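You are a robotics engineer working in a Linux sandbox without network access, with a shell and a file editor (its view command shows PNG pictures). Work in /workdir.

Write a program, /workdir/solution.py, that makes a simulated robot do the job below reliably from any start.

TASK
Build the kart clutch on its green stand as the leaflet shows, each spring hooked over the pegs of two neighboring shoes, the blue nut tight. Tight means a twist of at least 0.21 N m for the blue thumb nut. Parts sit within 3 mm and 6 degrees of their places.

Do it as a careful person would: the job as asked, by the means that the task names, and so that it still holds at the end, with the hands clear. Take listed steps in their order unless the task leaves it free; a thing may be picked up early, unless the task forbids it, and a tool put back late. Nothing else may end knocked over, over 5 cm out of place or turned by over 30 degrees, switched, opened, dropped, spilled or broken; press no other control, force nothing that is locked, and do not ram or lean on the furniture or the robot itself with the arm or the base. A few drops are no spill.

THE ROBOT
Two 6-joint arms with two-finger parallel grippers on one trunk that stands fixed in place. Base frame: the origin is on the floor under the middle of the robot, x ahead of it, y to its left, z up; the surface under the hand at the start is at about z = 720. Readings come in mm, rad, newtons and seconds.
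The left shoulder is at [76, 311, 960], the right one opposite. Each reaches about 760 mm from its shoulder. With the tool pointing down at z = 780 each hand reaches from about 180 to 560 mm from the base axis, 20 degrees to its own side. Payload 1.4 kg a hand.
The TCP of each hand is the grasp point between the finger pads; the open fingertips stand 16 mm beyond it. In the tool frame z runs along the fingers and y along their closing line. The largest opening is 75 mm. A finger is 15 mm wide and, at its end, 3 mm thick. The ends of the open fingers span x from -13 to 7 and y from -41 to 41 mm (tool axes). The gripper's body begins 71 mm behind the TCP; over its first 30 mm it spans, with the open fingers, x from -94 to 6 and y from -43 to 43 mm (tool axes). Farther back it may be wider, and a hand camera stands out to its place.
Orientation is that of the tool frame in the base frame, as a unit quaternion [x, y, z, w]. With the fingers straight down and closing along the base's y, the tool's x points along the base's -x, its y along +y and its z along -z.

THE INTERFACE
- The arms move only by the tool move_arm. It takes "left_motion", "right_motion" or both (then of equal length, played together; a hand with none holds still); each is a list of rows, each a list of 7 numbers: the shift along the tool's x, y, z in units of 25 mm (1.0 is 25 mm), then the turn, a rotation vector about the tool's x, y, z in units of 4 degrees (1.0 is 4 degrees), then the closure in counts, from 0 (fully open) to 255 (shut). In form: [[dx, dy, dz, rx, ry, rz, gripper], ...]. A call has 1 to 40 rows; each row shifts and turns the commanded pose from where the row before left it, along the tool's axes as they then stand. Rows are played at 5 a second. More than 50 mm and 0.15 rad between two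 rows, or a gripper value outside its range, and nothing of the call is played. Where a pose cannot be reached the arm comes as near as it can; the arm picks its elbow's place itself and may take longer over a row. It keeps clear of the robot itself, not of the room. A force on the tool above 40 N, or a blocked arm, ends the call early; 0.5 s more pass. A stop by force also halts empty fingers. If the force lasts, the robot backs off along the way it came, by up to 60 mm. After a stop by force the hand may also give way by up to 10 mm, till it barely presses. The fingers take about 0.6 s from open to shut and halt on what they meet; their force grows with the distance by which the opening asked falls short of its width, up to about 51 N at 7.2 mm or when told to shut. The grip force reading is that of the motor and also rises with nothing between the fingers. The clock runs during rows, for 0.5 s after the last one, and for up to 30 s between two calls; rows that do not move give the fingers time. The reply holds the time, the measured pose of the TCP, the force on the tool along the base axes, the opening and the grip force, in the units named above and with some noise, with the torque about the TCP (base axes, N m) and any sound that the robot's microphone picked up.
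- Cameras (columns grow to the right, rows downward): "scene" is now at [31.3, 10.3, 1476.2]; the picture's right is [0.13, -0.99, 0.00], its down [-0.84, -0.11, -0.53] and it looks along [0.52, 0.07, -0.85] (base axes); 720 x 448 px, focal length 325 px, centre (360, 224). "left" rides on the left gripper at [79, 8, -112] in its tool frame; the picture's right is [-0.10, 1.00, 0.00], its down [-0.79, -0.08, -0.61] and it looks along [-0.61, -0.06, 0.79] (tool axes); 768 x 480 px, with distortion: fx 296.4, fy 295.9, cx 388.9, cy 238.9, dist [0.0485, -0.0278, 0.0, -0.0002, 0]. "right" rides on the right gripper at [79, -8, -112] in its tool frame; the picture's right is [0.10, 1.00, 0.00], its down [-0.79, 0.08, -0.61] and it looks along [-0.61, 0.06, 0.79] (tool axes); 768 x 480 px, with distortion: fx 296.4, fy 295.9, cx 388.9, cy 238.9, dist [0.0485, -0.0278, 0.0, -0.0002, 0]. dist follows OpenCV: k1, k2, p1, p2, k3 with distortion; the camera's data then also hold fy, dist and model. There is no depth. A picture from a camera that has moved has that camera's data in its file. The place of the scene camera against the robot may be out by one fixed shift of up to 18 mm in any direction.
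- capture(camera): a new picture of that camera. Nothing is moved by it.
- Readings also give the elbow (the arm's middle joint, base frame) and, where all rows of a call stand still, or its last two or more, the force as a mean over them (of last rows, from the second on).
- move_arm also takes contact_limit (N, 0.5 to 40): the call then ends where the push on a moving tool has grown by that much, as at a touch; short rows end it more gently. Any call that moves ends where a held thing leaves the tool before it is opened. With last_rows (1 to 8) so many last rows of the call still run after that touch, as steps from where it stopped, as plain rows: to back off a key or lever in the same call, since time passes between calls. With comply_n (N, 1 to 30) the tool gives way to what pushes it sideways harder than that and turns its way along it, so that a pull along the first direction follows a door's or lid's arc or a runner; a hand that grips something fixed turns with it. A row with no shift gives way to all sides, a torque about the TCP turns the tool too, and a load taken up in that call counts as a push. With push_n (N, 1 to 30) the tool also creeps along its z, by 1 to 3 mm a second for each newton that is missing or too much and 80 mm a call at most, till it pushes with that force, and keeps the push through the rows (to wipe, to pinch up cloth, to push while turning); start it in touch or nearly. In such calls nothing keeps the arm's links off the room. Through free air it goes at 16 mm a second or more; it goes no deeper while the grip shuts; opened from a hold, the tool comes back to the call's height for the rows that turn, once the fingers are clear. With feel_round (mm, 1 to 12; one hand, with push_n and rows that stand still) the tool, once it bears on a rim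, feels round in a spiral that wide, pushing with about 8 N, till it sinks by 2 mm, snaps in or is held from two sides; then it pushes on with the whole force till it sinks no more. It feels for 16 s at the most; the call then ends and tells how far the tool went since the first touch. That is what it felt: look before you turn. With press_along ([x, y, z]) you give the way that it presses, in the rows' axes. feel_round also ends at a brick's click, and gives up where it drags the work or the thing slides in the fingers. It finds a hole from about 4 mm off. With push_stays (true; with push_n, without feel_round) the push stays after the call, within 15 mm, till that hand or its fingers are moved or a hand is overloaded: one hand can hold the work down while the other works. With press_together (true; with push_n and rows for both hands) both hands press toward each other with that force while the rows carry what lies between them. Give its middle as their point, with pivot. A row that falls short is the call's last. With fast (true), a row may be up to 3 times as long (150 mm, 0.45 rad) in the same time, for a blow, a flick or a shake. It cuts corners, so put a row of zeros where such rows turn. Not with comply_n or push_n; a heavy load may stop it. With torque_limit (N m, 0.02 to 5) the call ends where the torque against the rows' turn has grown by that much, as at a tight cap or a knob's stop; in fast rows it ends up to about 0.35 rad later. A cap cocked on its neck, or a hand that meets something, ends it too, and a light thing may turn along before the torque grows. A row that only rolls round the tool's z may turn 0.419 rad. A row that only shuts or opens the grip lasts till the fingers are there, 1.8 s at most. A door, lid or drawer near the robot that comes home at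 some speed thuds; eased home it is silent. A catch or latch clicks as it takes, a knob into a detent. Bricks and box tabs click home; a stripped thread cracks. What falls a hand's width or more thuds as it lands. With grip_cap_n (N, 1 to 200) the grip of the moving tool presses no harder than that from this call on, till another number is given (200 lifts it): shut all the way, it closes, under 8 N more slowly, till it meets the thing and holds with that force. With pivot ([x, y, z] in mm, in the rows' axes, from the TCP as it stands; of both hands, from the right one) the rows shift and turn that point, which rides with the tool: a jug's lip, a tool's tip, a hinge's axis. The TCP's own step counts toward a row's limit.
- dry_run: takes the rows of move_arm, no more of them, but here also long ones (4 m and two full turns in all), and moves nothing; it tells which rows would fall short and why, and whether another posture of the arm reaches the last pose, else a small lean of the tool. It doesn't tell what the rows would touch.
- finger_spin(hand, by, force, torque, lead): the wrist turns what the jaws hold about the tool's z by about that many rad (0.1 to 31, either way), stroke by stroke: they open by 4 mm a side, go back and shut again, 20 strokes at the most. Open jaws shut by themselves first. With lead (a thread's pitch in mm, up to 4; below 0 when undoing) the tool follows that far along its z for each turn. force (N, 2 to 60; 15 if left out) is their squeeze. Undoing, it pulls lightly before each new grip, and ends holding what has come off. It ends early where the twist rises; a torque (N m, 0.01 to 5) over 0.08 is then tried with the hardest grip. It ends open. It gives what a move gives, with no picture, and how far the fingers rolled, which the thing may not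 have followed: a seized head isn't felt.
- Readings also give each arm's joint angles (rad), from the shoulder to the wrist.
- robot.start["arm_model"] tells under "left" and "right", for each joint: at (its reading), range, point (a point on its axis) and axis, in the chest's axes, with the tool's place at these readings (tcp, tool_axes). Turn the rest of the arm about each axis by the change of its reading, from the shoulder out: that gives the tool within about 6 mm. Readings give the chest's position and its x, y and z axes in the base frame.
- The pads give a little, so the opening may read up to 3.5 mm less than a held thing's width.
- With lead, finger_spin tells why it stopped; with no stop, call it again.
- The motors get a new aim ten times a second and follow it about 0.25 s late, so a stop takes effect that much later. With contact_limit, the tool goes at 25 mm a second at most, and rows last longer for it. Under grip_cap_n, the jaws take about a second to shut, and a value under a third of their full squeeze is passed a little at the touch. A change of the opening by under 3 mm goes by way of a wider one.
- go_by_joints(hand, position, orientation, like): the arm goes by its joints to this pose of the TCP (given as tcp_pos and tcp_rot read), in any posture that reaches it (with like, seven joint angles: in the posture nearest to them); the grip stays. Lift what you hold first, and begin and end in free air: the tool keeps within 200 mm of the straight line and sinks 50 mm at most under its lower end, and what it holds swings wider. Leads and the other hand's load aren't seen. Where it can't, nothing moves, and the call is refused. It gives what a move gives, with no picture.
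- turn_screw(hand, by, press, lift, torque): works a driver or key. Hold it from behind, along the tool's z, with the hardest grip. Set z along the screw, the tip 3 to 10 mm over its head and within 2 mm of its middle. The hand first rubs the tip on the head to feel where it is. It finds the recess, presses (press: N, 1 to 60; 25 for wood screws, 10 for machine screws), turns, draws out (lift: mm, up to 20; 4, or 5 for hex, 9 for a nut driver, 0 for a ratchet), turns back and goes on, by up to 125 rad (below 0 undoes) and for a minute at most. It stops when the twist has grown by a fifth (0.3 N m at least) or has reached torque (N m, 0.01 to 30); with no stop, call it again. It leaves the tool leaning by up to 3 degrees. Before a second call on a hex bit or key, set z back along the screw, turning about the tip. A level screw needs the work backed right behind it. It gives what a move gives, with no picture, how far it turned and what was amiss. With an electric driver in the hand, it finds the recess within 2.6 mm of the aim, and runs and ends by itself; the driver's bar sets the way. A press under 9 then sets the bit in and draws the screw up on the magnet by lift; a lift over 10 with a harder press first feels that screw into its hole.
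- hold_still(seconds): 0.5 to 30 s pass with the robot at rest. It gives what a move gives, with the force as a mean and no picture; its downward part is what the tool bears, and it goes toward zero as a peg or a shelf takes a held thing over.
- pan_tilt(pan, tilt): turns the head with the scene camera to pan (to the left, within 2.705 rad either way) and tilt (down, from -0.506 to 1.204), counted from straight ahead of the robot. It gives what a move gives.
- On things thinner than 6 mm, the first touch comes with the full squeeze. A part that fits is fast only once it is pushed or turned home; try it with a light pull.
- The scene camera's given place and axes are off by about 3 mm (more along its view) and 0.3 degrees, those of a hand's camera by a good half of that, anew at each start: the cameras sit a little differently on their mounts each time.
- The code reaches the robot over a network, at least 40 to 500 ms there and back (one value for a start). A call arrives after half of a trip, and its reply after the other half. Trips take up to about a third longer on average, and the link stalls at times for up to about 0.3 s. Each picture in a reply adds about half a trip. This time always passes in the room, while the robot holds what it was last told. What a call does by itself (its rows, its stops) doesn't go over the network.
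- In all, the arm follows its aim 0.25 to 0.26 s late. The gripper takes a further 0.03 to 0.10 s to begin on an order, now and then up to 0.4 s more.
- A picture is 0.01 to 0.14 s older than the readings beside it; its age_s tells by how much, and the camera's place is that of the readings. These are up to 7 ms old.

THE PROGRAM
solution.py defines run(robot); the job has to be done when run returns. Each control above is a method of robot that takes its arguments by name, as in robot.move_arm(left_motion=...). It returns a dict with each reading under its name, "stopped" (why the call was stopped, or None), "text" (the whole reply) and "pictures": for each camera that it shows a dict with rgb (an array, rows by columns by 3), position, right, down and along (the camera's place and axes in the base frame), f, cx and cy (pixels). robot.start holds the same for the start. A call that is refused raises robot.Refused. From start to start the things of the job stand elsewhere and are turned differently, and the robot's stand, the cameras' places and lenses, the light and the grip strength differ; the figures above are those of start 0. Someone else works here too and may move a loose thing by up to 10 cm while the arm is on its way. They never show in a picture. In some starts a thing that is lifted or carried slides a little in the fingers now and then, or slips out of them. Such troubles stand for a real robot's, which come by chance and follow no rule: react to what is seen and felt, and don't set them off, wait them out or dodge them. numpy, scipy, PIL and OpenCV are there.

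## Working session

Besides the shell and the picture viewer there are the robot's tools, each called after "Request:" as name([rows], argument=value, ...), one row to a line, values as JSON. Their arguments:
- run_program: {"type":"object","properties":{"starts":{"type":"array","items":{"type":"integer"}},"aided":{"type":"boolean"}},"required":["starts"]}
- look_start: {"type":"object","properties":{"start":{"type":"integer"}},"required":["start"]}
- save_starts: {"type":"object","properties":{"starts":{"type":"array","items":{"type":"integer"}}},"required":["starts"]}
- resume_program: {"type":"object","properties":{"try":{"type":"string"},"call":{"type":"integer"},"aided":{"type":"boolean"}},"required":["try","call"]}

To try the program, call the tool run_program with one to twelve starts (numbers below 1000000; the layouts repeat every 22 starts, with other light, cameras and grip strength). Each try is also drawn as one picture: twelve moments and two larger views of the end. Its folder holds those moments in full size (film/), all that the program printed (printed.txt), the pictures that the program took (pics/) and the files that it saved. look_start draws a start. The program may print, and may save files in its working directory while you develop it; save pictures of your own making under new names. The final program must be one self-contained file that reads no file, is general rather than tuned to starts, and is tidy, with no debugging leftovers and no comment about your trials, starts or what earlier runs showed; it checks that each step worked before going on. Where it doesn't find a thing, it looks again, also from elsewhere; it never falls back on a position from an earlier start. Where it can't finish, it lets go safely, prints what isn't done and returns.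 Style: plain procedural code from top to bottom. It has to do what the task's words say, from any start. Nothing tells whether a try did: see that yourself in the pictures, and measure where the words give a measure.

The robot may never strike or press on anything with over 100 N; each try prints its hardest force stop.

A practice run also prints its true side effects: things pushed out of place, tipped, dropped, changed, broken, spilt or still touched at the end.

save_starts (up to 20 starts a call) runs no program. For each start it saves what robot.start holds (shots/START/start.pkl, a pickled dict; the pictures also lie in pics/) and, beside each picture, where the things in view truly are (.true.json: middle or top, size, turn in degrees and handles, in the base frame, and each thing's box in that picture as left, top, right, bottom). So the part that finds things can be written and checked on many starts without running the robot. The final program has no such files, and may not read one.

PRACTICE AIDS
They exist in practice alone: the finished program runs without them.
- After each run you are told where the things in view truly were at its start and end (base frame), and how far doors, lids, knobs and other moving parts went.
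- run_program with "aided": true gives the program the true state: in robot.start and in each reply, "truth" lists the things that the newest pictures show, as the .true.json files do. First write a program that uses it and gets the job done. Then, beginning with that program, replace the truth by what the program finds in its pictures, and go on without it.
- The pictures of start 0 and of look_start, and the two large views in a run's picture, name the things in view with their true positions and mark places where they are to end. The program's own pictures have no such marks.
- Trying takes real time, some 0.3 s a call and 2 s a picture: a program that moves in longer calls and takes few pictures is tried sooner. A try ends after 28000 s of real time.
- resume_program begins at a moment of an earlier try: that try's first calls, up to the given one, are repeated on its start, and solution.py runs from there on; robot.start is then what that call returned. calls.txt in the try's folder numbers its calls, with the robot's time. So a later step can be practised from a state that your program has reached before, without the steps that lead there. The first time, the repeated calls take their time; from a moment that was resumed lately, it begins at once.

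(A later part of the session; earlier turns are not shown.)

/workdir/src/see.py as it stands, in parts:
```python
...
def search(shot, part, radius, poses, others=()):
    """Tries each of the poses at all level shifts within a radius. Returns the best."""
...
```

Request:
run_program(starts=[3,4,1,2,5,11,14,17], aided=true)

```text
start 3: the program ran to its end; ended at 1294 s after 442 calls; force stops 0; side effects: none; picture: runs/016_start3/film.png
truly, at the start (base frame, mm): black spacer middle [611.0, 70.0, 724.0], turned -165.0 degrees; drive plate middle [314.0, 142.0, 729.0], turned 77.0 degrees; clutch shoe middle [645.0, -327.0, 732.0], turned -7.0 degrees; brass weight middle [591.0, -392.0, 732.0], turned -136.0 degrees; red spring middle [362.0, -287.0, 735.0], turned -91.0 degrees; clutch shoe middle [617.0, -153.0, 732.0], turned 160.0 degrees; brass weight middle [567.0, -98.0, 732.0], turned 19.0 degrees; red spring middle [412.0, -288.0, 735.0], turned -91.0 degrees; clutch shoe middle [510.0, 191.0, 732.0], turned -9.0 degrees; brass weight middle [501.0, -404.0, 732.0], turned 50.0 degrees; red spring middle [462.0, -289.0, 735.0], turned -91.0 degrees; clutch shoe middle [353.0, -155.0, 732.0], turned -51.0 degrees; brass weight middle [446.0, -131.0, 732.0], turned -17.0 degrees; red spring middle [512.0, -290.0, 735.0], turned -91.0 degrees; bronze bush middle [376.0, 351.0, 740.0], turned 49.0 degrees; gold grease guard middle [469.0, 475.0, 725.0], turned -69.0 degrees
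truly, at the end (base frame, mm): black spacer middle [611.0, 70.0, 724.0], turned -165.0 degrees; drive plate middle [314.0, 142.0, 729.0], turned 77.0 degrees; clutch shoe middle [645.0, -327.0, 732.0], turned -7.0 degrees; red spring middle [362.0, -287.0, 735.0], turned -91.0 degrees; clutch shoe middle [617.0, -153.0, 732.0], turned 160.0 degrees; brass weight middle [567.0, -98.0, 732.0], turned 19.0 degrees; red spring middle [412.0, -288.0, 735.0], turned -91.0 degrees; clutch shoe middle [510.0, 191.0, 732.0], turned -9.0 degrees; clutch shoe middle [353.0, -155.0, 732.0], turned -51.0 degrees; brass weight middle [446.0, -131.0, 732.0], turned -17.0 degrees; bronze bush middle [376.0, 351.0, 740.0], turned 49.0 degrees; gold grease guard middle [469.0, 475.0, 725.0], turned -69.0 degrees; clutch drum middle [562.0, 304.0, 745.0], turned -95.0 degrees; thrust washer middle [460.0, 50.0, 816.0], turned 140.0 degrees; blue thumb nut middle [460.0, 50.0, 825.0], turned 83.0 degrees; parts board middle [437.0, -289.0, 727.0], turned -91.0 degrees
Traceback (most recent call last):
  File "solution.py", line 1765, in run
    try: real_run(robot)
         ~~~~~~~~^^^^^^^
  File "solution.py", line 1697, in experiment
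    build(STEPS[-2:] if NUT_ONLY(robot) else STEPS)
    ~~~~~^^^^^^^^^^^^^^^^^^^^^^^^^^^^^^^^^^^^^^^^^^
  File "solution.py", line 1630, in build
    advance(this)
    ~~~~~~~^^^^^^
  File "solution.py", line 1603, in advance
    seek(this.kind)
    ~~~~^^^^^^^^^^^
  File "solution.py", line 1579, in seek
    raise Setback("the %s cannot be found" % name)
<run_path>.Setback: the nut cannot be found

start 4: the program ran to its end; ended at 1501 s after 550 calls; force stops 0; side effects: none; picture: runs/016_start4/film.png
truly, at the start (base frame, mm): black spacer middle [573.0, 43.0, 724.0], turned 1.0 degrees; drive plate middle [375.0, 152.0, 729.0], turned -64.0 degrees; clutch shoe middle [580.0, -25.0, 732.0], turned -88.0 degrees; brass weight middle [368.0, -237.0, 732.0], turned -79.0 degrees; red spring middle [462.0, -350.0, 735.0], turned -120.0 degrees; clutch shoe middle [324.0, 8.0, 732.0], turned -42.0 degrees; brass weight middle [658.0, -220.0, 732.0], turned 114.0 degrees; red spring middle [505.0, -375.0, 735.0], turned -120.0 degrees; clutch shoe middle [296.0, -120.0, 732.0], turned -56.0 degrees; brass weight middle [366.0, -294.0, 732.0], turned 54.0 degrees; red spring middle [548.0, -400.0, 735.0], turned -120.0 degrees; clutch shoe middle [650.0, -132.0, 732.0], turned -81.0 degrees; brass weight middle [389.0, -116.0, 732.0], turned 3.0 degrees; red spring middle [592.0, -425.0, 735.0], turned -120.0 degrees; bronze bush middle [399.0, 282.0, 740.0], turned -67.0 degrees; gold grease guard middle [510.0, 358.0, 725.0], turned -49.0 degrees
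truly, at the end (base frame, mm): black spacer middle [573.0, 43.0, 724.0], turned 1.0 degrees; drive plate middle [375.0, 152.0, 729.0], turned -64.0 degrees; clutch shoe middle [580.0, -25.0, 732.0], turned -88.0 degrees; brass weight middle [368.0, -237.0, 732.0], turned -79.0 degrees; red spring middle [462.0, -350.0, 735.0], turned -120.0 degrees; clutch shoe middle [324.0, 8.0, 732.0], turned -42.0 degrees; red spring middle [505.0, -375.0, 735.0], turned -120.0 degrees; clutch shoe middle [296.0, -120.0, 732.0], turned -56.0 degrees; brass weight middle [366.0, -294.0, 732.0], turned 54.0 degrees; red spring middle [548.0, -400.0, 735.0], turned -120.0 degrees; clutch shoe middle [650.0, -132.0, 732.0], turned -81.0 degrees; brass weight middle [389.0, -116.0, 732.0], turned 3.0 degrees; red spring middle [592.0, -426.0, 735.0], turned -120.0 degrees; bronze bush middle [399.0, 282.0, 740.0], turned -67.0 degrees; gold grease guard middle [510.0, 358.0, 725.0], turned -49.0 degrees; clutch drum middle [602.0, 184.0, 745.0], turned 28.0 degrees
Traceback (most recent call last):
  File "solution.py", line 1765, in run
    try: real_run(robot)
         ~~~~~~~~^^^^^^^
  File "solution.py", line 1697, in experiment
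    build(STEPS[-2:] if NUT_ONLY(robot) else STEPS)
    ~~~~~^^^^^^^^^^^^^^^^^^^^^^^^^^^^^^^^^^^^^^^^^^
  File "solution.py", line 1630, in build
    advance(this)
    ~~~~~~~^^^^^^
  File "solution.py", line 1603, in advance
    seek(this.kind)
    ~~~~^^^^^^^^^^^
  File "solution.py", line 1579, in seek
    raise Setback("the %s cannot be found" % name)
<run_path>.Setback: the nut cannot be found

start 1: the program ran to its end; ended at 1760 s after 757 calls; force stops 0; side effects: cl nut is still touched; picture: runs/016_start1/film.png
truly, at the start (base frame, mm): black spacer middle [481.0, 612.0, 724.0], turned 101.0 degrees; drive plate middle [563.0, 324.0, 729.0], turned 25.0 degrees; clutch shoe middle [518.0, -308.0, 732.0], turned 53.0 degrees; brass weight middle [361.0, 86.0, 732.0], turned 114.0 degrees; red spring middle [435.0, -167.0, 735.0], turned -97.0 degrees; clutch shoe middle [320.0, -154.0, 732.0], turned 0.0 degrees; brass weight middle [390.0, -186.0, 725.0], turned 82.0 degrees; red spring middle [484.0, -173.0, 735.0], turned -97.0 degrees; clutch shoe middle [414.0, 1.0, 732.0], turned -7.0 degrees; brass weight middle [601.0, -232.0, 736.0], turned -168.0 degrees; red spring middle [534.0, -179.0, 735.0], turned -97.0 degrees; clutch shoe middle [521.0, -1.0, 732.0], turned -84.0 degrees; brass weight middle [695.0, -248.0, 732.0], turned -94.0 degrees; red spring middle [583.0, -185.0, 735.0], turned -97.0 degrees; bronze bush middle [282.0, 535.0, 740.0], turned -161.0 degrees; gold grease guard middle [498.0, 461.0, 725.0], turned 81.0 degrees
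truly, at the end (base frame, mm): gold grease guard middle [461.0, 150.0, 793.0], turned 48.0 degrees; clutch drum middle [460.0, 150.0, 789.0], turned 150.0 degrees; thrust washer middle [460.0, 150.0, 816.0], turned -69.0 degrees; blue thumb nut middle [460.0, 150.0, 830.0], turned 72.0 degrees; parts board middle [508.0, -176.0, 727.0], turned -97.0 degrees; leaflet middle [846.0, 154.0, 853.0], turned -81.0 degrees

start 2: the program ran to its end; ended at 2367 s after 1063 calls; force stops 0; side effects: cl cover is still touched; picture: runs/016_start2/film.png
truly, at the start (base frame, mm): black spacer middle [353.0, 403.0, 724.0], turned 67.0 degrees; drive plate middle [322.0, 27.0, 729.0], turned 35.0 degrees; clutch shoe middle [550.0, -88.0, 732.0], turned -153.0 degrees; brass weight middle [563.0, -283.0, 736.0], turned -44.0 degrees; red spring middle [408.0, -232.0, 735.0], turned -89.0 degrees; clutch shoe middle [441.0, -101.0, 732.0], turned -15.0 degrees; red spring middle [458.0, -232.0, 735.0], turned -89.0 degrees; clutch shoe middle [435.0, -6.0, 732.0], turned 160.0 degrees; brass weight middle [634.0, -371.0, 732.0], turned -180.0 degrees; red spring middle [508.0, -231.0, 735.0], turned -89.0 degrees; clutch shoe middle [311.0, -139.0, 732.0], turned 170.0 degrees; red spring middle [558.0, -231.0, 735.0], turned -89.0 degrees; bronze bush middle [453.0, 478.0, 740.0], turned -125.0 degrees; gold grease guard middle [389.0, 266.0, 725.0], turned 138.0 degrees; clutch drum middle [609.0, 55.0, 745.0], turned 28.0 degrees; thrust washer middle [483.0, -279.0, 733.0], turned -89.0 degrees
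truly, at the end (base frame, mm): drive plate middle [460.0, 100.0, 767.0], turned -96.0 degrees; clutch shoe middle [457.0, 66.0, 775.0], turned -99.0 degrees; clutch shoe middle [493.0, 96.0, 775.0], turned -8.0 degrees; red spring middle [437.0, 131.0, 783.0], turned -140.0 degrees; clutch shoe middle [427.0, 103.0, 775.0], turned 172.0 degrees; brass weight middle [450.0, 129.0, 775.0], turned -131.0 degrees; red spring middle [429.0, 75.0, 783.0], turned -51.0 degrees; clutch shoe middle [464.0, 133.0, 775.0], turned 82.0 degrees; brass weight middle [431.0, 90.0, 775.0], turned 162.0 degrees; red spring middle [484.0, 70.0, 783.0], turned -140.0 degrees; bronze bush middle [460.0, 100.0, 795.0], turned -171.0 degrees; gold grease guard middle [460.0, 103.0, 849.0], turned 106.0 degrees; clutch drum middle [609.0, 55.0, 745.0], turned 28.0 degrees; thrust washer middle [483.0, -279.0, 733.0], turned -89.0 degrees; blue thumb nut middle [613.0, 199.0, 728.0], turned -136.0 degrees; parts board middle [483.0, -231.0, 727.0], turned -89.0 degrees
ot)
         ~~~~~~~~^^^^^^^
  File "solution.py", line 1697, in experiment
    build(STEPS[-2:] if NUT_ONLY(robot) else STEPS)
    ~~~~~^^^^^^^^^^^^^^^^^^^^^^^^^^^^^^^^^^^^^^^^^^
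  File "solution.py", line 1630, in build
    advance(this)
    ~~~~~~~^^^^^^
  File "solution.py", line 1601, in advance
    deliver(holding[0], open_seats(this))
    ~~~~~~~^^^^^^^^^^^^^^^^^^^^^^^^^^^^^^
  File "solution.py", line 1588, in deliver
    start_nut(plan) if plan.step.kind == "nut" else mount(plan)
                                                    ~~~~~^^^^^^
  File "solution.py", line 1532, in mount
    raise Setback("the %s does not go on" % this.kind)
<run_path>.Setback: the guard does not go on

start 5: the program ran to its end; ended at 1991 s after 939 calls; force stops 0; side effects: cl drum is still touched; cl nut is still touched; picture: runs/016_start5/film.png
truly, at the start (base frame, mm): black spacer middle [424.0, 318.0, 724.0], turned -102.0 degrees; drive plate middle [295.0, 137.0, 729.0], turned -157.0 degrees; clutch shoe middle [442.0, -108.0, 732.0], turned 66.0 degrees; red spring middle [415.0, -295.0, 735.0], turned -90.0 degrees; clutch shoe middle [435.0, -446.0, 732.0], turned 164.0 degrees; brass weight middle [706.0, -368.0, 732.0], turned -20.0 degrees; red spring middle [465.0, -295.0, 735.0], turned -90.0 degrees; clutch shoe middle [580.0, -98.0, 732.0], turned 109.0 degrees; brass weight middle [619.0, -21.0, 732.0], turned 38.0 degrees; red spring middle [515.0, -295.0, 735.0], turned -90.0 degrees; clutch shoe middle [246.0, -241.0, 732.0], turned -148.0 degrees; brass weight middle [376.0, -119.0, 732.0], turned 139.0 degrees; red spring middle [565.0, -295.0, 735.0], turned -90.0 degrees; bronze bush middle [545.0, 1.0, 740.0], turned 87.0 degrees; gold grease guard middle [267.0, 340.0, 725.0], turned -109.0 degrees; clutch drum middle [610.0, 178.0, 745.0], turned -137.0 degrees
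truly, at the end (base frame, mm): gold grease guard middle [461.0, 50.0, 793.0], turned 145.0 degrees; clutch drum middle [461.0, 50.0, 789.0], turned 10.0 degrees; thrust washer middle [460.0, 50.0, 816.0], turned -60.0 degrees; blue thumb nut middle [460.0, 50.0, 830.0], turned 63.0 degrees; parts board middle [488.0, -295.0, 727.0], turned -90.0 degrees; leaflet middle [841.0, 126.0, 853.0], turned -102.0 degrees

start 11: the program ran to its end; ended at 1895 s after 808 calls; force stops 1, the hardest at 40 N; side effects: cl bush is still touched; picture: runs/016_start11/film.png
truly, at the start (base frame, mm): black spacer middle [658.0, 224.0, 724.0], turned -175.0 degrees; drive plate middle [290.0, 125.0, 729.0], turned -69.0 degrees; clutch shoe middle [409.0, 182.0, 732.0], turned 86.0 degrees; brass weight middle [693.0, -251.0, 732.0], turned 77.0 degrees; red spring middle [428.0, -255.0, 735.0], turned -74.0 degrees; clutch shoe middle [243.0, -215.0, 732.0], turned 85.0 degrees; brass weight middle [444.0, -49.0, 732.0], turned 141.0 degrees; red spring middle [476.0, -240.0, 735.0], turned -74.0 degrees; clutch shoe middle [596.0, -94.0, 732.0], turned 67.0 degrees; brass weight middle [698.0, -330.0, 732.0], turned 120.0 degrees; red spring middle [524.0, -226.0, 735.0], turned -74.0 degrees; clutch shoe middle [328.0, -32.0, 732.0], turned -50.0 degrees; brass weight middle [264.0, -33.0, 732.0], turned 147.0 degrees; red spring middle [572.0, -212.0, 735.0], turned -74.0 degrees; bronze bush middle [379.0, 276.0, 740.0], turned 135.0 degrees; gold grease guard middle [518.0, 323.0, 725.0], turned -86.0 degrees
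truly, at the end (base frame, mm): drive plate middle [460.0, 50.0, 767.0], turned -89.0 degrees; clutch shoe middle [427.0, 50.0, 775.0], turned -178.0 degrees; brass weight middle [447.0, 77.0, 775.0], turned 125.0 degrees; red spring middle [434.0, 23.0, 783.0], turned -44.0 degrees; clutch shoe middle [459.0, 83.0, 775.0], turned 89.0 degrees; brass weight middle [473.0, 22.0, 775.0], turned 97.0 degrees; red spring middle [488.0, 23.0, 783.0], turned 45.0 degrees; clutch shoe middle [493.0, 50.0, 775.0], turned 2.0 degrees; brass weight middle [432.0, 38.0, 775.0], turned 170.0 degrees; red spring middle [432.0, 77.0, 783.0], turned 44.0 degrees; clutch shoe middle [461.0, 17.0, 775.0], turned -90.0 degrees; brass weight middle [488.0, 62.0, 775.0], turned -138.0 degrees; red spring middle [488.0, 78.0, 783.0], turned -45.0 degrees; bronze bush middle [458.0, 54.0, 860.0], turned 120.0 degrees; gold grease guard middle [518.0, 323.0, 725.0], turned -86.0 degrees; clutch drum middle [647.0, 37.0, 745.0], turned 2.0 degrees
bot)
         ~~~~~~~~^^^^^^^
  File "solution.py", line 1697, in experiment
    build(STEPS[-2:] if NUT_ONLY(robot) else STEPS)
    ~~~~~^^^^^^^^^^^^^^^^^^^^^^^^^^^^^^^^^^^^^^^^^^
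  File "solution.py", line 1630, in build
    advance(this)
    ~~~~~~~^^^^^^
  File "solution.py", line 1601, in advance
    deliver(holding[0], open_seats(this))
    ~~~~~~~^^^^^^^^^^^^^^^^^^^^^^^^^^^^^^
  File "solution.py", line 1588, in deliver
    start_nut(plan) if plan.step.kind == "nut" else mount(plan)
                                                    ~~~~~^^^^^^
  File "solution.py", line 1532, in mount
    raise Setback("the %s does not go on" % this.kind)
<run_path>.Setback: the bush does not go on

start 14: the program ran to its end; ended at 2003 s after 796 calls; force stops 0; side effects: cl nut is still touched; picture: runs/016_start14/film.png
truly, at the start (base frame, mm): black spacer middle [476.0, 109.0, 724.0], turned 142.0 degrees; drive plate middle [330.0, 251.0, 729.0], turned -66.0 degrees; clutch shoe middle [349.0, -195.0, 732.0], turned 153.0 degrees; brass weight middle [569.0, -286.0, 732.0], turned 112.0 degrees; red spring middle [325.0, -385.0, 735.0], turned -85.0 degrees; clutch shoe middle [542.0, -227.0, 732.0], turned 21.0 degrees; brass weight middle [628.0, -107.0, 732.0], turned 22.0 degrees; red spring middle [374.0, -381.0, 735.0], turned -85.0 degrees; clutch shoe middle [585.0, 72.0, 732.0], turned 43.0 degrees; brass weight middle [528.0, -156.0, 732.0], turned 18.0 degrees; red spring middle [424.0, -377.0, 735.0], turned -85.0 degrees; clutch shoe middle [761.0, -312.0, 732.0], turned -24.0 degrees; brass weight middle [405.0, -245.0, 732.0], turned -31.0 degrees; red spring middle [474.0, -372.0, 735.0], turned -85.0 degrees; bronze bush middle [329.0, 42.0, 740.0], turned 177.0 degrees; gold grease guard middle [585.0, 364.0, 725.0], turned 138.0 degrees
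truly, at the end (base frame, mm): gold grease guard middle [460.0, -1.0, 793.0], turned 94.0 degrees; clutch drum middle [461.0, 0.0, 789.0], turned -31.0 degrees; thrust washer middle [460.0, 0.0, 816.0], turned -47.0 degrees; blue thumb nut middle [460.0, 0.0, 830.0], turned -104.0 degrees; parts board middle [399.0, -379.0, 727.0], turned -85.0 degrees; leaflet middle [877.0, -10.0, 853.0], turned -84.0 degrees

start 17: the program ran to its end; ended at 1415 s after 573 calls; force stops 1, the hardest at 40 N; side effects: none; picture: runs/016_start17/film.png
truly, at the start (base frame, mm): black spacer middle [438.0, 403.0, 724.0], turned -156.0 degrees; drive plate middle [675.0, -13.0, 729.0], turned -7.0 degrees; clutch shoe middle [517.0, -180.0, 732.0], turned -19.0 degrees; red spring middle [479.0, -360.0, 735.0], turned -100.0 degrees; clutch shoe middle [673.0, -238.0, 732.0], turned 128.0 degrees; red spring middle [528.0, -369.0, 735.0], turned -100.0 degrees; clutch shoe middle [288.0, -219.0, 732.0], turned 153.0 degrees; brass weight middle [499.0, -276.0, 725.0], turned 169.0 degrees; red spring middle [577.0, -378.0, 735.0], turned -100.0 degrees; clutch shoe middle [506.0, -535.0, 732.0], turned 163.0 degrees; red spring middle [626.0, -387.0, 735.0], turned -100.0 degrees; bronze bush middle [550.0, 272.0, 740.0], turned 171.0 degrees; gold grease guard middle [630.0, 197.0, 725.0], turned -1.0 degrees; clutch drum middle [466.0, 78.0, 745.0], turned -35.0 degrees; thrust washer middle [544.0, -421.0, 733.0], turned -100.0 degrees; blue thumb nut middle [414.0, 264.0, 728.0], turned 20.0 degrees
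truly, at the end (base frame, mm): black spacer middle [510.0, -50.0, 754.0], turned 144.0 degrees; drive plate middle [510.0, -50.0, 767.0], turned -96.0 degrees; clutch shoe middle [544.0, -53.0, 775.0], turned -6.0 degrees; brass weight middle [481.0, -60.0, 775.0], turned -5.0 degrees; red spring middle [479.0, -360.0, 735.0], turned -100.0 degrees; clutch shoe middle [514.0, -17.0, 775.0], turned 82.0 degrees; brass weight middle [519.0, -79.0, 775.0], turned -134.0 degrees; red spring middle [528.0, -369.0, 735.0], turned -100.0 degrees; clutch shoe middle [506.0, -83.0, 775.0], turned -96.0 degrees; brass weight middle [441.0, -222.0, 725.0], turned 87.0 degrees; red spring middle [577.0, -378.0, 735.0], turned -100.0 degrees; clutch shoe middle [477.0, -47.0, 775.0], turned 173.0 degrees; brass weight middle [501.0, -20.0, 775.0], turned 160.0 degrees; red spring middle [626.0, -387.0, 735.0], turned -100.0 degrees; bronze bush middle [550.0, 272.0, 740.0], turned 171.0 degrees; gold grease guard middle [630.0, 197.0, 725.0], turned -1.0 degrees
Traceback (most recent call last):
  File "solution.py", line 1765, in run
    try: real_run(robot)
         ~~~~~~~~^^^^^^^
  File "solution.py", line 1697, in experiment
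    build(STEPS[-2:] if NUT_ONLY(robot) else STEPS)
    ~~~~~^^^^^^^^^^^^^^^^^^^^^^^^^^^^^^^^^^^^^^^^^^
  File "solution.py", line 1630, in build
    advance(this)
    ~~~~~~~^^^^^^
  File "solution.py", line 1613, in advance
    pick(plan)
    ~~~~^^^^^^
  File "solution.py", line 1378, in pick
    raise missing(part)
<run_path>.Setback: the weight is not where it was
```

```bash
cd /workdir && cat > lg.py <<'E'
# lg.py run [t0 t1]: one line per pick / mount
import sys,re
for run in sys.argv[1].split(','):
    print('==',run);cur='';n=0
    t0,t1=map(float,sys.argv[2:4]) if len(sys.argv)>2 else (0,1e9)
    def nums(s): return [float(x) for x in re.findall(r'-?\d+\.\d*(?:e-?\d+)?|-?\d+',s)]
    def v(x): return '('+','.join('%.1f'%a for a in x)+')'
    for l in open(f'runs/{run}/log.txt'):
        w=l.split()
        if len(w)<2 or not w[0].isdigit() or not t0<=int(w[0])<=t1: continue
        k=w[1];x=nums(l)[1:]
        if k=='pick':
            print(cur);m=re.search(r'(left|right) w (\S+) tilt (\S+)',l);cur='%s %s %s%s t%s'%(w[0],w[2],m[1][0],m[2],m[3]);n=0
        elif k=='grip': cur+=' g'+v(x[3:6])
        elif k=='held' and ' h' not in cur: cur+=' h%.2f'%x[0]+v(x[1:4])
        elif k=='held' and (max(map(abs,x[1:4]))>1.5 or x[0]<.35): cur+=' H%.2f'%x[0]+v(x[1:4])
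        elif k=='mount' and len(w)>4 and w[4]=='cost': cur+=' M%s'%w[3];n=0
        elif k=='peck': n+=1;last=x[5:8]
        elif k=='slid': cur+=' p%d z%.1f'%(n,x[2]) if n else ' z%.1f'%x[2];n=0
        elif k=='seated': cur+=' S%.2f'%x[0]+v(x[1:4])
        elif k in('relay','wiggled'): cur+=' '+k
        elif k in('SETBACK','STOP','seek','strokes','tight'): cur+=(' p%d'%n if n else '')+'\n     '+l.strip()[:150];n=0
    print(cur)
E
python3 lg.py 016_start1,016_start5,016_start14
```

```text
== 016_start1

136 spacer l29.6 t24 g(2.5,-0.9,0.0) h0.70(0.3,-0.1,-0.8) M0 H0.48(-1.6,-1.1,-0.1) H0.55(1.9,1.1,-0.2) p4 z1.4 S0.69(0.0,0.3,-0.2)
215 plate l27.2 t12 g(-0.1,-0.3,-0.3) h0.63(0.5,-0.1,-0.0) M0 p1 z-0.3 S0.72(0.0,0.0,0.1)
252 shoe l30.4 t0 g(-0.2,2.2,-2.2) h0.80(0.7,0.1,1.6) M0 p1 z0.8 S0.72(0.0,0.1,0.3)
292 shoe l30.4 t0 g(0.6,-0.5,-0.4) h0.82(0.7,0.0,0.6) M3 p5 z1.5 S0.77(-0.2,0.0,0.3)
367 shoe r30.4 t0 g(-0.3,-1.1,0.9) h0.77(1.0,0.2,-0.9) relay
407 shoe l30.4 t0 g(0.9,-0.8,-1.1) h0.81(-0.8,0.1,1.3) M2 p3 z0.9 S0.81(0.1,0.2,0.4)
471 shoe r30.4 t24 g(-0.7,1.8,-1.3) h0.87(-1.0,0.1,0.0) relay
511 shoe l30.4 t12 g(0.6,-0.5,-0.4) h0.76(-0.5,0.1,0.3) M1 p1 z0.5 S0.78(-0.5,0.1,1.0)
561 weight l8.8 t12 g(-0.2,-0.7,0.4) h0.86(0.8,-0.2,0.1) M1 H0.63(-2.7,1.8,0.2) p2 z4.5 H0.56(-7.6,-1.9,0.1) S0.82(-0.0,0.0,-0.5)
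611 weight r8.8 t36 g(3.3,0.4,3.1) h0.84(-6.2,-0.1,-0.1) M0 p3 z5.5 H0.57(7.2,0.3,-0.3) S0.81(-0.1,-0.2,-0.8)
678 weight r8.8 t36 g(3.2,1.4,4.1) h0.79(-5.7,-0.1,-0.7) M3 p1 z2.7 H0.39(7.9,3.9,-0.1) S0.87(0.1,-0.4,-0.9)
721 weight r8.8 t51 g(-0.8,-0.6,-0.5)
     741 STOP right stopped in row 8 (right hand): the held thing left the tool; the commanded pose is now the measured one ["right joints allow a turn abo
     741 SETBACK the weight slipped out of the fingers
     759 seek weight [ 379.58 -195.23  724.37] True
759 weight l8.8 t51 g(6.9,2.0,-0.6) h0.00(-1.4,0.1,0.0) relay
802 weight l8.8 t0 g(1.9,0.7,1.2) h0.78(-1.0,-0.1,0.1) M2 H0.60(-8.3,1.4,0.1) H0.84(8.2,-1.3,0.1) p2 z3.5 H0.00(5.5,-0.2,0.0) S0.78(-0.3,-0.2,-0.3)
854 spring r7.1 t0 g(0.7,-1.4,-0.6) h0.75(1.6,0.4,0.3) relay
893 spring l7.1 t0 g(0.5,-1.4,-0.9) h0.83(-1.1,-0.1,0.6) M3 p1 z-0.8 S0.77(0.1,-0.1,0.1)
944 spring r7.1 t0 g(1.5,0.5,0.2) h0.71(-1.2,0.1,0.3) relay
984 spring l7.1 t0 g(0.3,0.8,-0.7) h0.86(0.6,-0.1,0.8) M0 p1 z-0.5 S0.75(0.8,-0.7,-0.1)
1038 spring r7.1 t0 g(-1.9,-2.8,-0.9) h0.76(3.7,0.1,0.3) relay
1081 spring l7.1 t0 g(0.5,-1.2,-0.7) h0.84(-1.1,-0.1,0.6) M2 p1 z-0.6 S0.77(0.1,0.5,0.3)
1133 spring r7.1 t24 g(0.8,-0.8,-0.6) h0.82(1.6,0.2,0.1) relay
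1178 spring l7.1 t12 g(1.3,-0.1,-0.5) h0.84(0.8,-0.2,0.2) M1 p2 z-1.0 S0.69(0.4,0.7,0.1)
1238 bush l24.7 t12 g(2.2,-0.6,2.0) h0.67(-1.9,0.1,0.0) M0 H0.49(1.9,-0.1,-0.4) p3 z-2.8 H0.80(-1.8,0.3,1.4) S0.75(-0.2,0.4,-0.9)
1297 guard l32.6 t12 g(-1.9,-0.4,-0.3) h0.70(2.3,-0.0,-0.0) M0 p1 z0.0 S0.73(0.5,-0.4,0.0)
1337 drum l41 t36 g(1.0,-0.9,-0.9) h0.59(-1.6,-0.1,0.4) M0 H0.41(-2.6,-0.6,-0.2) p15 z-1.5 S0.62(0.0,0.0,-0.0)
1494 washer r29.4 t36 g(-1.3,-1.1,0.2) h0.83(4.3,0.5,-0.3) M0 p2 z3.5 S0.81(1.4,1.1,-1.1)
1548 nut l31.8 t12 g(-5.0,1.0,-1.0) h0.83(5.4,-0.2,0.9) M0
     1574 strokes -2.6772506265396094 -315.0 119.99999999999999
== 016_start5

142 spacer l29.6 t12 g(-0.6,-0.3,0.8) h0.70(1.3,-0.3,-0.8) M0 p3 z2.8 S0.65(0.3,-0.3,-0.4)
205 plate l27.2 t12 g(0.2,-0.0,-0.5) h0.69(0.4,-0.3,0.2) M0 p1 z0.2 S0.63(-0.1,0.0,0.3)
241 shoe r30.4 t12 g(-0.6,-0.5,-2.0) h0.82(1.8,0.2,1.1) M3 p3 z0.3 S0.70(-0.3,-0.0,0.5)
302 shoe r30.4 t12 g(0.3,1.0,-1.0) h0.78(-1.1,0.2,0.5) relay
332 shoe l30.4 t0 g(-0.1,-0.3,-1.5) h0.78(-0.0,-0.1,1.4) M2 p3 z1.0 S0.75(0.0,0.4,0.8)
394 shoe r30.4 t-24 g(-0.1,0.1,-0.5) h0.77(0.3,0.1,1.0) relay
433 shoe r30.4 t12 g(0.2,1.3,-1.2) h0.83(-0.6,0.2,0.6) relay
460 shoe r30.4 t12 g(1.9,0.1,0.4) h0.75(-2.0,0.2,-0.8) relay
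485 shoe r30.4 t12 g(2.4,0.6,0.6) h0.74(-2.9,0.2,-0.9) relay
509 shoe r30.4 t12 g(1.6,0.2,-0.2) h0.75(-1.8,0.2,-0.5) relay
533 shoe r30.4 t12 g(0.2,0.5,-1.8) h0.76(0.1,0.1,1.0) relay
557 shoe r30.4 t12 g(0.8,0.7,0.1) h0.74(-0.9,0.1,-0.3) relay
581 shoe r30.4 t12 g(0.3,0.2,-0.5) h0.75(-0.5,0.1,0.0) relay
607 shoe r30.4 t12 g(1.2,0.6,0.2) h0.75(-1.5,0.1,-0.3) relay
631 shoe r30.4 t12 g(1.1,0.2,0.0) h0.76(-1.2,0.1,-0.4) relay
656 shoe r30.4 t12 g(0.8,-0.4,-1.4) h0.75(-0.8,0.1,0.7) relay
680 shoe r30.4 t12 g(0.1,0.7,-1.8) h0.75(-0.2,0.2,0.9) relay
706 shoe r30.4 t12 g(1.3,0.5,-0.4) h0.75(-1.7,0.1,-0.1) relay
731 shoe r30.4 t12 g(0.1,-0.2,-1.7) h0.75(0.7,0.1,1.1) relay
755 shoe r30.4 t12 g(2.1,0.5,0.6) h0.75(-2.2,0.2,-0.9) relay
780 shoe r30.4 t12 g(0.0,-0.2,-1.2) h0.78(0.8,0.1,0.4) M0 p1 z0.7 S0.83(-0.0,-0.7,1.0)
816 shoe r2.7 t24 g(-1.3,2.8,4.1)
     833 SETBACK the shoe slipped out of the fingers
     859 seek shoe [583.43 -99.95 719.56] True
859 shoe l30.4 t51 g(0.8,-2.7,0.4) h0.64(-1.7,-0.2,-0.8) relay
899 shoe l30.4 t24 g(0.1,1.2,-0.9) h0.80(-1.1,-0.1,0.4) M1 p1 z-0.9 S0.79(-0.4,0.0,0.5)
942 weight r8.8 t-12 g(1.1,-3.0,0.7) h0.00(-1.2,-0.0,-0.0) M0 H0.00(-1.9,-0.2,-0.0) H0.00(-1.3,-0.3,-0.0) p2 z4.5 H0.00(-1.6,1.1,-0.1) S0.62(-0.6,0.3,-0.4)
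1003 weight r8.8 t24 g(2.4,3.1,2.2) h0.79(1.1,0.4,-0.5) M3 p3 z3.4 H0.35(-2.5,-6.3,0.0) S0.86(-0.2,-0.5,-0.6)
1062 weight r8.8 t36 g(1.2,1.5,2.7) h0.80(-5.5,-0.3,-0.6) M2 p2 z3.6 H0.35(4.1,-8.2,-0.5) S0.80(-0.0,-0.2,-0.6)
1109 weight r8.8 t45 g(-0.4,1.3,0.1) h0.87(-0.1,0.6,0.3) relay
1146 weight l8.8 t12 g(2.0,-1.1,0.2) h0.88(-0.4,-0.2,0.3) M1 H0.82(-2.6,0.6,0.3) p2 z2.9 H0.53(-6.4,-0.7,0.1) S0.87(0.0,0.0,-0.4)
1201 spring r7.1 t0 g(1.4,-0.5,-0.2) h0.67(0.7,0.4,0.3) M3 p1 z-2.7 S0.74(0.4,-0.2,-0.3)
1257 spring r7.1 t24 g(1.3,2.7,0.1) h0.75(-1.8,0.5,-0.1) M0 p1 z-1.9 S0.66(-0.1,0.3,0.0)
1304 spring r7.1 t24 g(-1.0,2.4,-1.0) h0.74(-1.8,0.2,0.3) relay
1338 spring l7.1 t0 g(0.3,0.1,-0.7) h0.75(0.3,-0.1,0.5) M2 p1 z0.9 S0.74(-0.0,0.4,0.8)
1388 spring r7.1 t0 g(-0.7,-1.2,-1.7) h0.67(-0.6,0.4,0.4) relay
1434 spring l7.1 t12 g(0.9,1.7,-0.3) h0.82(2.1,-0.2,0.2) M1 p3 z-1.0 S0.68(0.6,0.6,0.2)
1500 bush r24.7 t24 g(-0.2,-2.8,-3.8) h0.62(5.4,0.6,1.2) M0 p1 z14.2 wiggled z4.7 wiggled z-1.5 H0.67(-4.9,-0.1,1.4) S0.77(-0.3,-0.0,-0.3)
1561 guard l32.6 t12 g(1.0,0.6,-0.6) h0.67(-0.3,-0.2,0.2) M0 p1 z0.8 S0.73(0.2,-0.1,0.0)
1608 drum l41 t36 g(-0.1,-0.9,-0.7) h0.64(0.1,-0.2,0.1) M0 H0.39(-1.9,-0.7,-0.3) p8 z11.0 wiggled z9.9 wiggled z-2.5 H0.52(1.8,-0.0,0.0) S0.58(-0.0,0.1,0.0)
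1719 washer r29.4 t24 g(1.6,-0.6,1.3) h0.70(0.1,0.2,-0.8) M0 p1 z3.3 S0.70(1.1,0.4,-0.7)
1764 nut l31.8 t12 g(-6.7,2.6,-1.9) h0.78(6.5,-0.3,1.7) M0
     1789 strokes -1.4728365344779826 -0.0 90.0
== 016_start14

154 spacer l29.6 t12 g(-2.4,0.3,0.7) h0.67(1.9,-0.0,0.0) M0 p5 z1.8 S0.65(0.1,-0.3,-0.8)
240 plate l27.2 t12 g(0.1,0.3,-0.1) h0.58(0.1,0.1,-0.5) M0 p1 z-0.8 S0.64(-0.0,0.0,0.1)
280 shoe r30.4 t12 g(0.7,0.3,-1.0) h0.80(-0.0,0.1,0.2) M3 p1 z1.4 S0.77(-0.6,-0.1,1.0)
329 shoe r30.4 t24 g(0.5,1.4,-1.2) h0.77(-0.5,0.3,0.6) M1 p1 z-0.1 S0.79(-0.7,-0.0,0.9)
373 shoe l2.7 t24 g(-2.4,2.1,-1.0) h0.78(3.2,0.2,0.1) relay
419 shoe l30.4 t0 g(-1.5,-0.3,-1.5) h0.78(0.9,0.1,0.7) M2 p8 z1.2 S0.77(0.1,0.3,0.7)
522 shoe r2.7 t57 g(1.7,-2.2,1.8) h0.57(-5.8,-0.6,-0.9) relay
568 shoe r30.4 t12 g(2.0,1.7,0.9) h0.89(-1.1,0.2,-1.2) M0 p1 z1.0 S0.86(-0.0,-0.8,1.1)
613 weight r8.8 t-12 g(0.3,0.6,1.0) h0.00(-1.3,0.0,0.0) M0 H0.00(-1.2,0.3,0.0) H0.00(-2.0,-0.2,0.0) p2 z5.4 H0.00(2.0,0.2,0.0) S0.70(-0.3,0.2,-0.2)
671 weight r8.8 t12 g(1.4,1.7,1.8) h0.91(-0.5,0.4,-0.0) M2 p8 z4.9 H0.71(7.5,0.4,-0.1) S0.85(0.2,-0.2,-0.4)
779 weight r8.8 t12 g(-1.6,-1.2,-0.3) h0.83(3.6,0.5,0.1) M3 H0.66(-6.7,0.3,-0.2) H0.62(-3.9,0.7,0.3) H0.54(-2.0,-0.3,0.0) H0.59(1.0,-1.6,0.1) H0.51(-4.0,1.1,0.1) H0.44(-4.6,0.5,0.2) H0.50(1.8,-2.3,0.1) H0.54(-4.9,-0.6,0.2) H0.34(-4.8,0.9,0.1) p24
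     1026 SETBACK the weight does not go on relay
1042 weight l8.8 t12
     1061 SETBACK the weight is not where it was
     1082 seek weight [295.75 -12.89 719.85] True
1082 weight l8.8 t12 g(1.3,-0.8,0.1) h0.80(1.3,0.1,0.1) M1 H0.66(-3.4,1.0,0.0) H0.73(3.5,-1.0,-0.0) p1 z4.3 S0.85(-0.0,0.1,-0.3)
1126 weight r8.8 t36 g(2.1,-0.1,4.3) h0.79(-5.3,0.5,-0.3) M3 H0.80(-1.7,-0.1,0.9) p2 z6.7 wiggled z5.3 H0.41(-1.3,-5.6,0.1) S0.56(0.9,0.3,0.9)
1199 spring r7.1 t0 g(1.8,-2.7,-1.3) h0.75(-2.5,0.4,0.7) M3 p1 z-1.5 S0.63(-0.2,-0.2,0.8)
1250 spring r7.1 t12 g(0.9,-0.7,-0.2) h0.81(-0.3,0.5,-0.1) M0 p1 z-0.4 S0.75(-0.1,0.6,-0.3)
1302 spring r7.1 t0 g(0.5,-0.1,-1.7) h0.73(0.7,0.2,0.6) relay
1344 spring l7.1 t0 g(1.8,-1.1,-0.3) h0.76(-0.7,0.0,-0.2) M2 p1 z-1.6 S0.69(0.5,-1.0,0.2)
1400 spring r7.1 t0 g(0.6,-0.2,-1.1) h0.76(0.7,0.4,0.5) relay
1449 spring l7.1 t24 g(1.8,-0.3,-0.3) h0.80(0.3,0.1,-0.1) M1 p1 z-1.4 S0.61(0.6,0.4,0.6)
1506 bush l24.7 t12 g(0.1,0.5,0.1) h0.73(1.6,-0.1,-1.0) M0 p6 z-1.7 H0.66(-2.0,0.2,1.2) S0.68(-0.3,0.1,-1.2)
1594 guard l32.6 t12 g(1.1,-0.3,-0.1) h0.68(-0.6,0.1,-0.5) M0 p1 z-0.3 S0.74(0.2,-0.5,-0.2)
1639 drum l41 t12 g(2.0,-0.2,3.1) h0.66(-1.9,0.1,-2.9) M0 p2 z-0.4 S0.59(0.1,-0.0,-0.1)
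1692 washer r29.4 t24 g(2.4,-1.7,0.4) h0.62(-1.6,-0.1,0.2) M0 H0.79(1.8,-0.4,-0.7) p1 z3.8 H0.73(-2.1,0.1,0.4) S0.80(-2.1,-1.2,1.7)
1742 nut l31.8 t12 g(-0.6,3.1,0.5) h0.79(-0.7,-0.1,0.2) M0
     1770 strokes -1.9266284113736645 -0.0 105.00000000000001
```

```bash
cd /workdir && awk '/strokes/{f=1} f' runs/016_start3/log.txt | grep -v -E '^ *[0-9]+ +(stand|held|#)' | cut -c1-250 | head -70
```

```text
 259 strokes -1.878531766828753 -29.999999999999996 119.99999999999999
 269   NUT hover [ 0.61  2.15 15.69] tq [0.06, 0.01, 0.08] open 30.6 [([459.0, 51.0, 844.0], -88.0, 1)] ["left joints allow a turn about the tool's z of: [3.142, -1.047]"]
 273   NUT down [-0.24  2.53  7.56] tq [-0.1, 0.09, -0.07] open 30.6 [([458.0, 52.0, 836.0], -88.0, 1)] ["left joints allow a turn about the tool's z of: [3.142, -0.873]"]
 281   NUT down [1.19 0.88 6.34] tq [0.14, 0.27, 0.02] open 31.0 [([460.0, 50.0, 835.0], -88.0, 0)] ["left joints allow a turn about the tool's z of: [3.142, -0.873]"]
 290   NUT down [-1.41  2.12  7.77] tq [-0.06, 0.07, 0.09] open 31.0 [([457.0, 51.0, 836.0], -89.0, 0)] ["left joints allow a turn about the tool's z of: [3.142, -0.873]"]
 296   turned lag -0.005 [-0.55 -1.29  6.  ] [-0.04, -0.22, 0.11] 55.3
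 296   NUT turned 0 [-0.55 -1.29  6.  ] tq [-0.04, -0.22, 0.11] open 31.0 [([460.0, 50.0, 834.0], 151.0, 0)] ["left joints allow a turn about the tool's z of: [0.873, -3.142]"]
 299   pulled [-0.63 -1.09  6.39]
 302   back [-0.17 -0.76  5.49]
 309   seen 0.82 [1.29 0.72 6.  ] [-0.53  0.67 -0.  ] [([460.0, 50.0, 834.0], 151.0, 0)]
 319   turned lag -0.009 [-0.82  1.67  4.5 ] [0.05, -0.03, 0.15] 55.1
 319   NUT turned 1 [-0.82  1.67  4.5 ] tq [0.05, -0.03, 0.15] open 30.8 [([460.0, 50.0, 834.0], 31.0, 0)] ["left joints allow a turn about the tool's z of: [0.873, -3.142]"]
 322   pulled [-0.21  1.64  5.78]
 324   back [-0.61  1.68  5.05]
 331   seen 0.80 [0.74 0.85 4.84] [-0.46  1.1  -0.  ] [([460.0, 50.0, 834.0], 31.0, 0)]
 341   turned lag -0.010 [-0.71  1.07  3.33] [0.0, -0.01, 0.11] 55.3
 341   NUT turned 2 [-0.71  1.07  3.33] tq [0.0, -0.01, 0.11] open 30.7 [([460.0, 50.0, 833.0], -88.0, 0)] ["left joints allow a turn about the tool's z of: [0.873, -3.142]"]
 344   pulled [-0.15  1.23  4.57]
 346   back [-0.6   1.25  3.92]
 354   seen 0.81 [1.07 0.88 4.23] [-0.35  0.94  0.  ] [([460.0, 50.0, 833.0], -89.0, 0)]
 364   turned lag -0.013 [-0.75  0.97  1.67] [0.08, 0.16, 0.14] 54.7
 364   NUT turned 3 [-0.75  0.97  1.67] tq [0.08, 0.16, 0.14] open 30.7 [([460.0, 50.0, 833.0], 152.0, 0)] ["left joints allow a turn about the tool's z of: [0.873, -3.142]"]
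 372   seen 0.79 [1.02 0.53 4.8 ] [-0.64  0.51 -0.  ] [([460.0, 50.0, 833.0], 152.0, 0)]
 383   turned lag -0.007 [-0.54  0.5  -0.17] [0.0, 0.02, 0.12] 14.2
 383   NUT turned 4 [-0.54  0.5  -0.17] tq [0.0, 0.02, 0.12] open 31.4 [([460.0, 50.0, 832.0], 33.0, 0)] ["left joints allow a turn about the tool's z of: [0.873, -3.142]"]
 391   seen 0.38 [ 0.27  0.66 -3.5 ] [ 0.34  1.79 -0.  ] [([460.0, 50.0, 832.0], 33.0, 0)]
 401   turned lag -0.010 [-0.82  0.83 -1.74] [-0.05, -0.05, 0.09] 13.8
 401   NUT turned 5 [-0.82  0.83 -1.74] tq [-0.05, -0.05, 0.09] open 31.0 [([460.0, 50.0, 832.0], -84.0, 0)] ["left joints allow a turn about the tool's z of: [0.873, -3.142]"]
 408   seen 0.40 [ 0.53  0.82 -4.06] [0.36 2.48 0.  ] [([460.0, 50.0, 832.0], -84.0, 0)]
 418   turned lag -0.007 [-0.63  0.76 -4.4 ] [0.0, -0.06, 0.13] 13.6
 435   turned lag -0.005 [-0.71 -0.61 -8.55] [-0.02, -0.03, 0.11] 12.2
 442   seen 0.45 [ 1.33  0.53 -6.13] [ 1.23 -3.1  -0.  ] [([460.0, 50.0, 831.0], 45.0, 0)]
 453   turned lag -0.008 [-0.55 -0.25 -8.49] [-0.04, -0.17, 0.1] 15.2
 453   NUT turned 8 [-0.55 -0.25 -8.49] tq [-0.04, -0.17, 0.1] open 30.3 [([460.0, 50.0, 830.0], -74.0, 0)] ["left joints allow a turn about the tool's z of: [0.873, -3.142]"]
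 470   turned lag -0.016 [ -0.72   0.2  -11.05] [-0.01, -0.06, 0.14] 14.6
 470   NUT turned 9 [ -0.72   0.2  -11.05] tq [-0.01, -0.06, 0.14] open 30.7 [([460.0, 50.0, 830.0], 166.0, 0)] ["left joints allow a turn about the tool's z of: [0.873, -3.142]"]
 478   seen 0.33 [ -0.09   0.42 -13.71] [ 2.62 -0.56 -0.  ] [([460.0, 50.0, 830.0], 166.0, 0)]
 488   turned lag -0.011 [ -0.79   1.16 -14.13] [0.01, 0.0, 0.1] 14.3
 504   turned lag -0.011 [ -0.76   1.85 -17.77] [-0.01, 0.01, 0.12] 13.3
 511   seen 0.33 [  0.41   1.47 -19.5 ] [ 1.26  1.08 -0.  ] [([460.0, 50.0, 829.0], -73.0, 0)]
 521   turned lag -0.007 [ -0.79   0.15 -20.26] [0.02, 0.05, 0.12] 14.9
 521   NUT turned 12 [ -0.79   0.15 -20.26] tq [0.02, 0.05, 0.12] open 29.8 [([460.0, 50.0, 828.0], 167.0, 0)] ["left joints allow a turn about the tool's z of: [0.873, -3.142]"]
 537   turned lag -0.012 [ -0.5    0.81 -23.92] [0.0, -0.05, 0.13] 10.1
 545   seen 0.15 [ -0.34   0.92 -24.05] [0.11 0.07 0.  ] [([460.0, 50.0, 828.0], 47.0, 0)]
 554   turned lag -0.009 [ -0.58   0.45 -27.47] [0.02, -0.03, 0.13] 10.5
 571   turned lag -0.010 [ -0.75   1.87 -31.77] [0.03, -0.01, 0.12] 14.3
 578   seen 0.13 [ -0.62   0.92 -30.85] [-0.4 -0.3 -0. ] [([460.0, 50.0, 827.0], 168.0, 0)]
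 588   turned lag -0.010 [ -0.6    1.31 -35.84] [-0.03, 0.0, 0.1] 12.6
 588   NUT turned 16 [ -0.6    1.31 -35.84] tq [-0.03, 0.0, 0.1] open 28.6 [([460.0, 50.0, 826.0], 48.0, 0)] ["left joints allow a turn about the tool's z of: [0.873, -3.142]"]
 605   turned lag -0.006 [ -0.34   0.49 -40.12] [0.0, -0.07, 0.11] 12.1
 612   seen 0.09 [  0.1    0.06 -41.01] [-0.22  0.11  0.  ] [([460.0, 50.0, 826.0], -72.0, 0)]
 622   turned lag -0.010 [ -0.77   0.67 -45.26] [0.02, 0.01, 0.12] 13.4
 638 SETBACK the nut slipped out of the fingers
 662 seek nut [542.23  55.84 720.  ] False
 701 seek nut [ 549.45 -136.43  720.  ] False
 757 seek nut [509.83 -32.87 720.  ] False
 778 seek nut [554.75 -10.29 720.  ] False
 806 seek nut [527.67 -60.56 720.  ] False
 852 SETBACK the nut cannot be found
 876 seek nut [542.25  55.82 720.  ] False
 905 seek nut [580.56  36.72 720.  ] False
 930 seek nut [ 552.   -135.09  720.  ] False
 986 seek nut [511.81 -31.98 720.  ] False
1008 seek nut [553.38  -8.23 720.  ] False
1035 seek nut [528.33 -63.14 720.  ] False
1082 SETBACK the nut cannot be found
1105 seek nut [542.27  55.77 720.  ] False
1143 seek nut [ 549.5  -136.41  720.  ] False
1198 seek nut [507.98 -33.25 720.  ] False
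1220 seek nut [555.36  -7.21 720.  ] False
```

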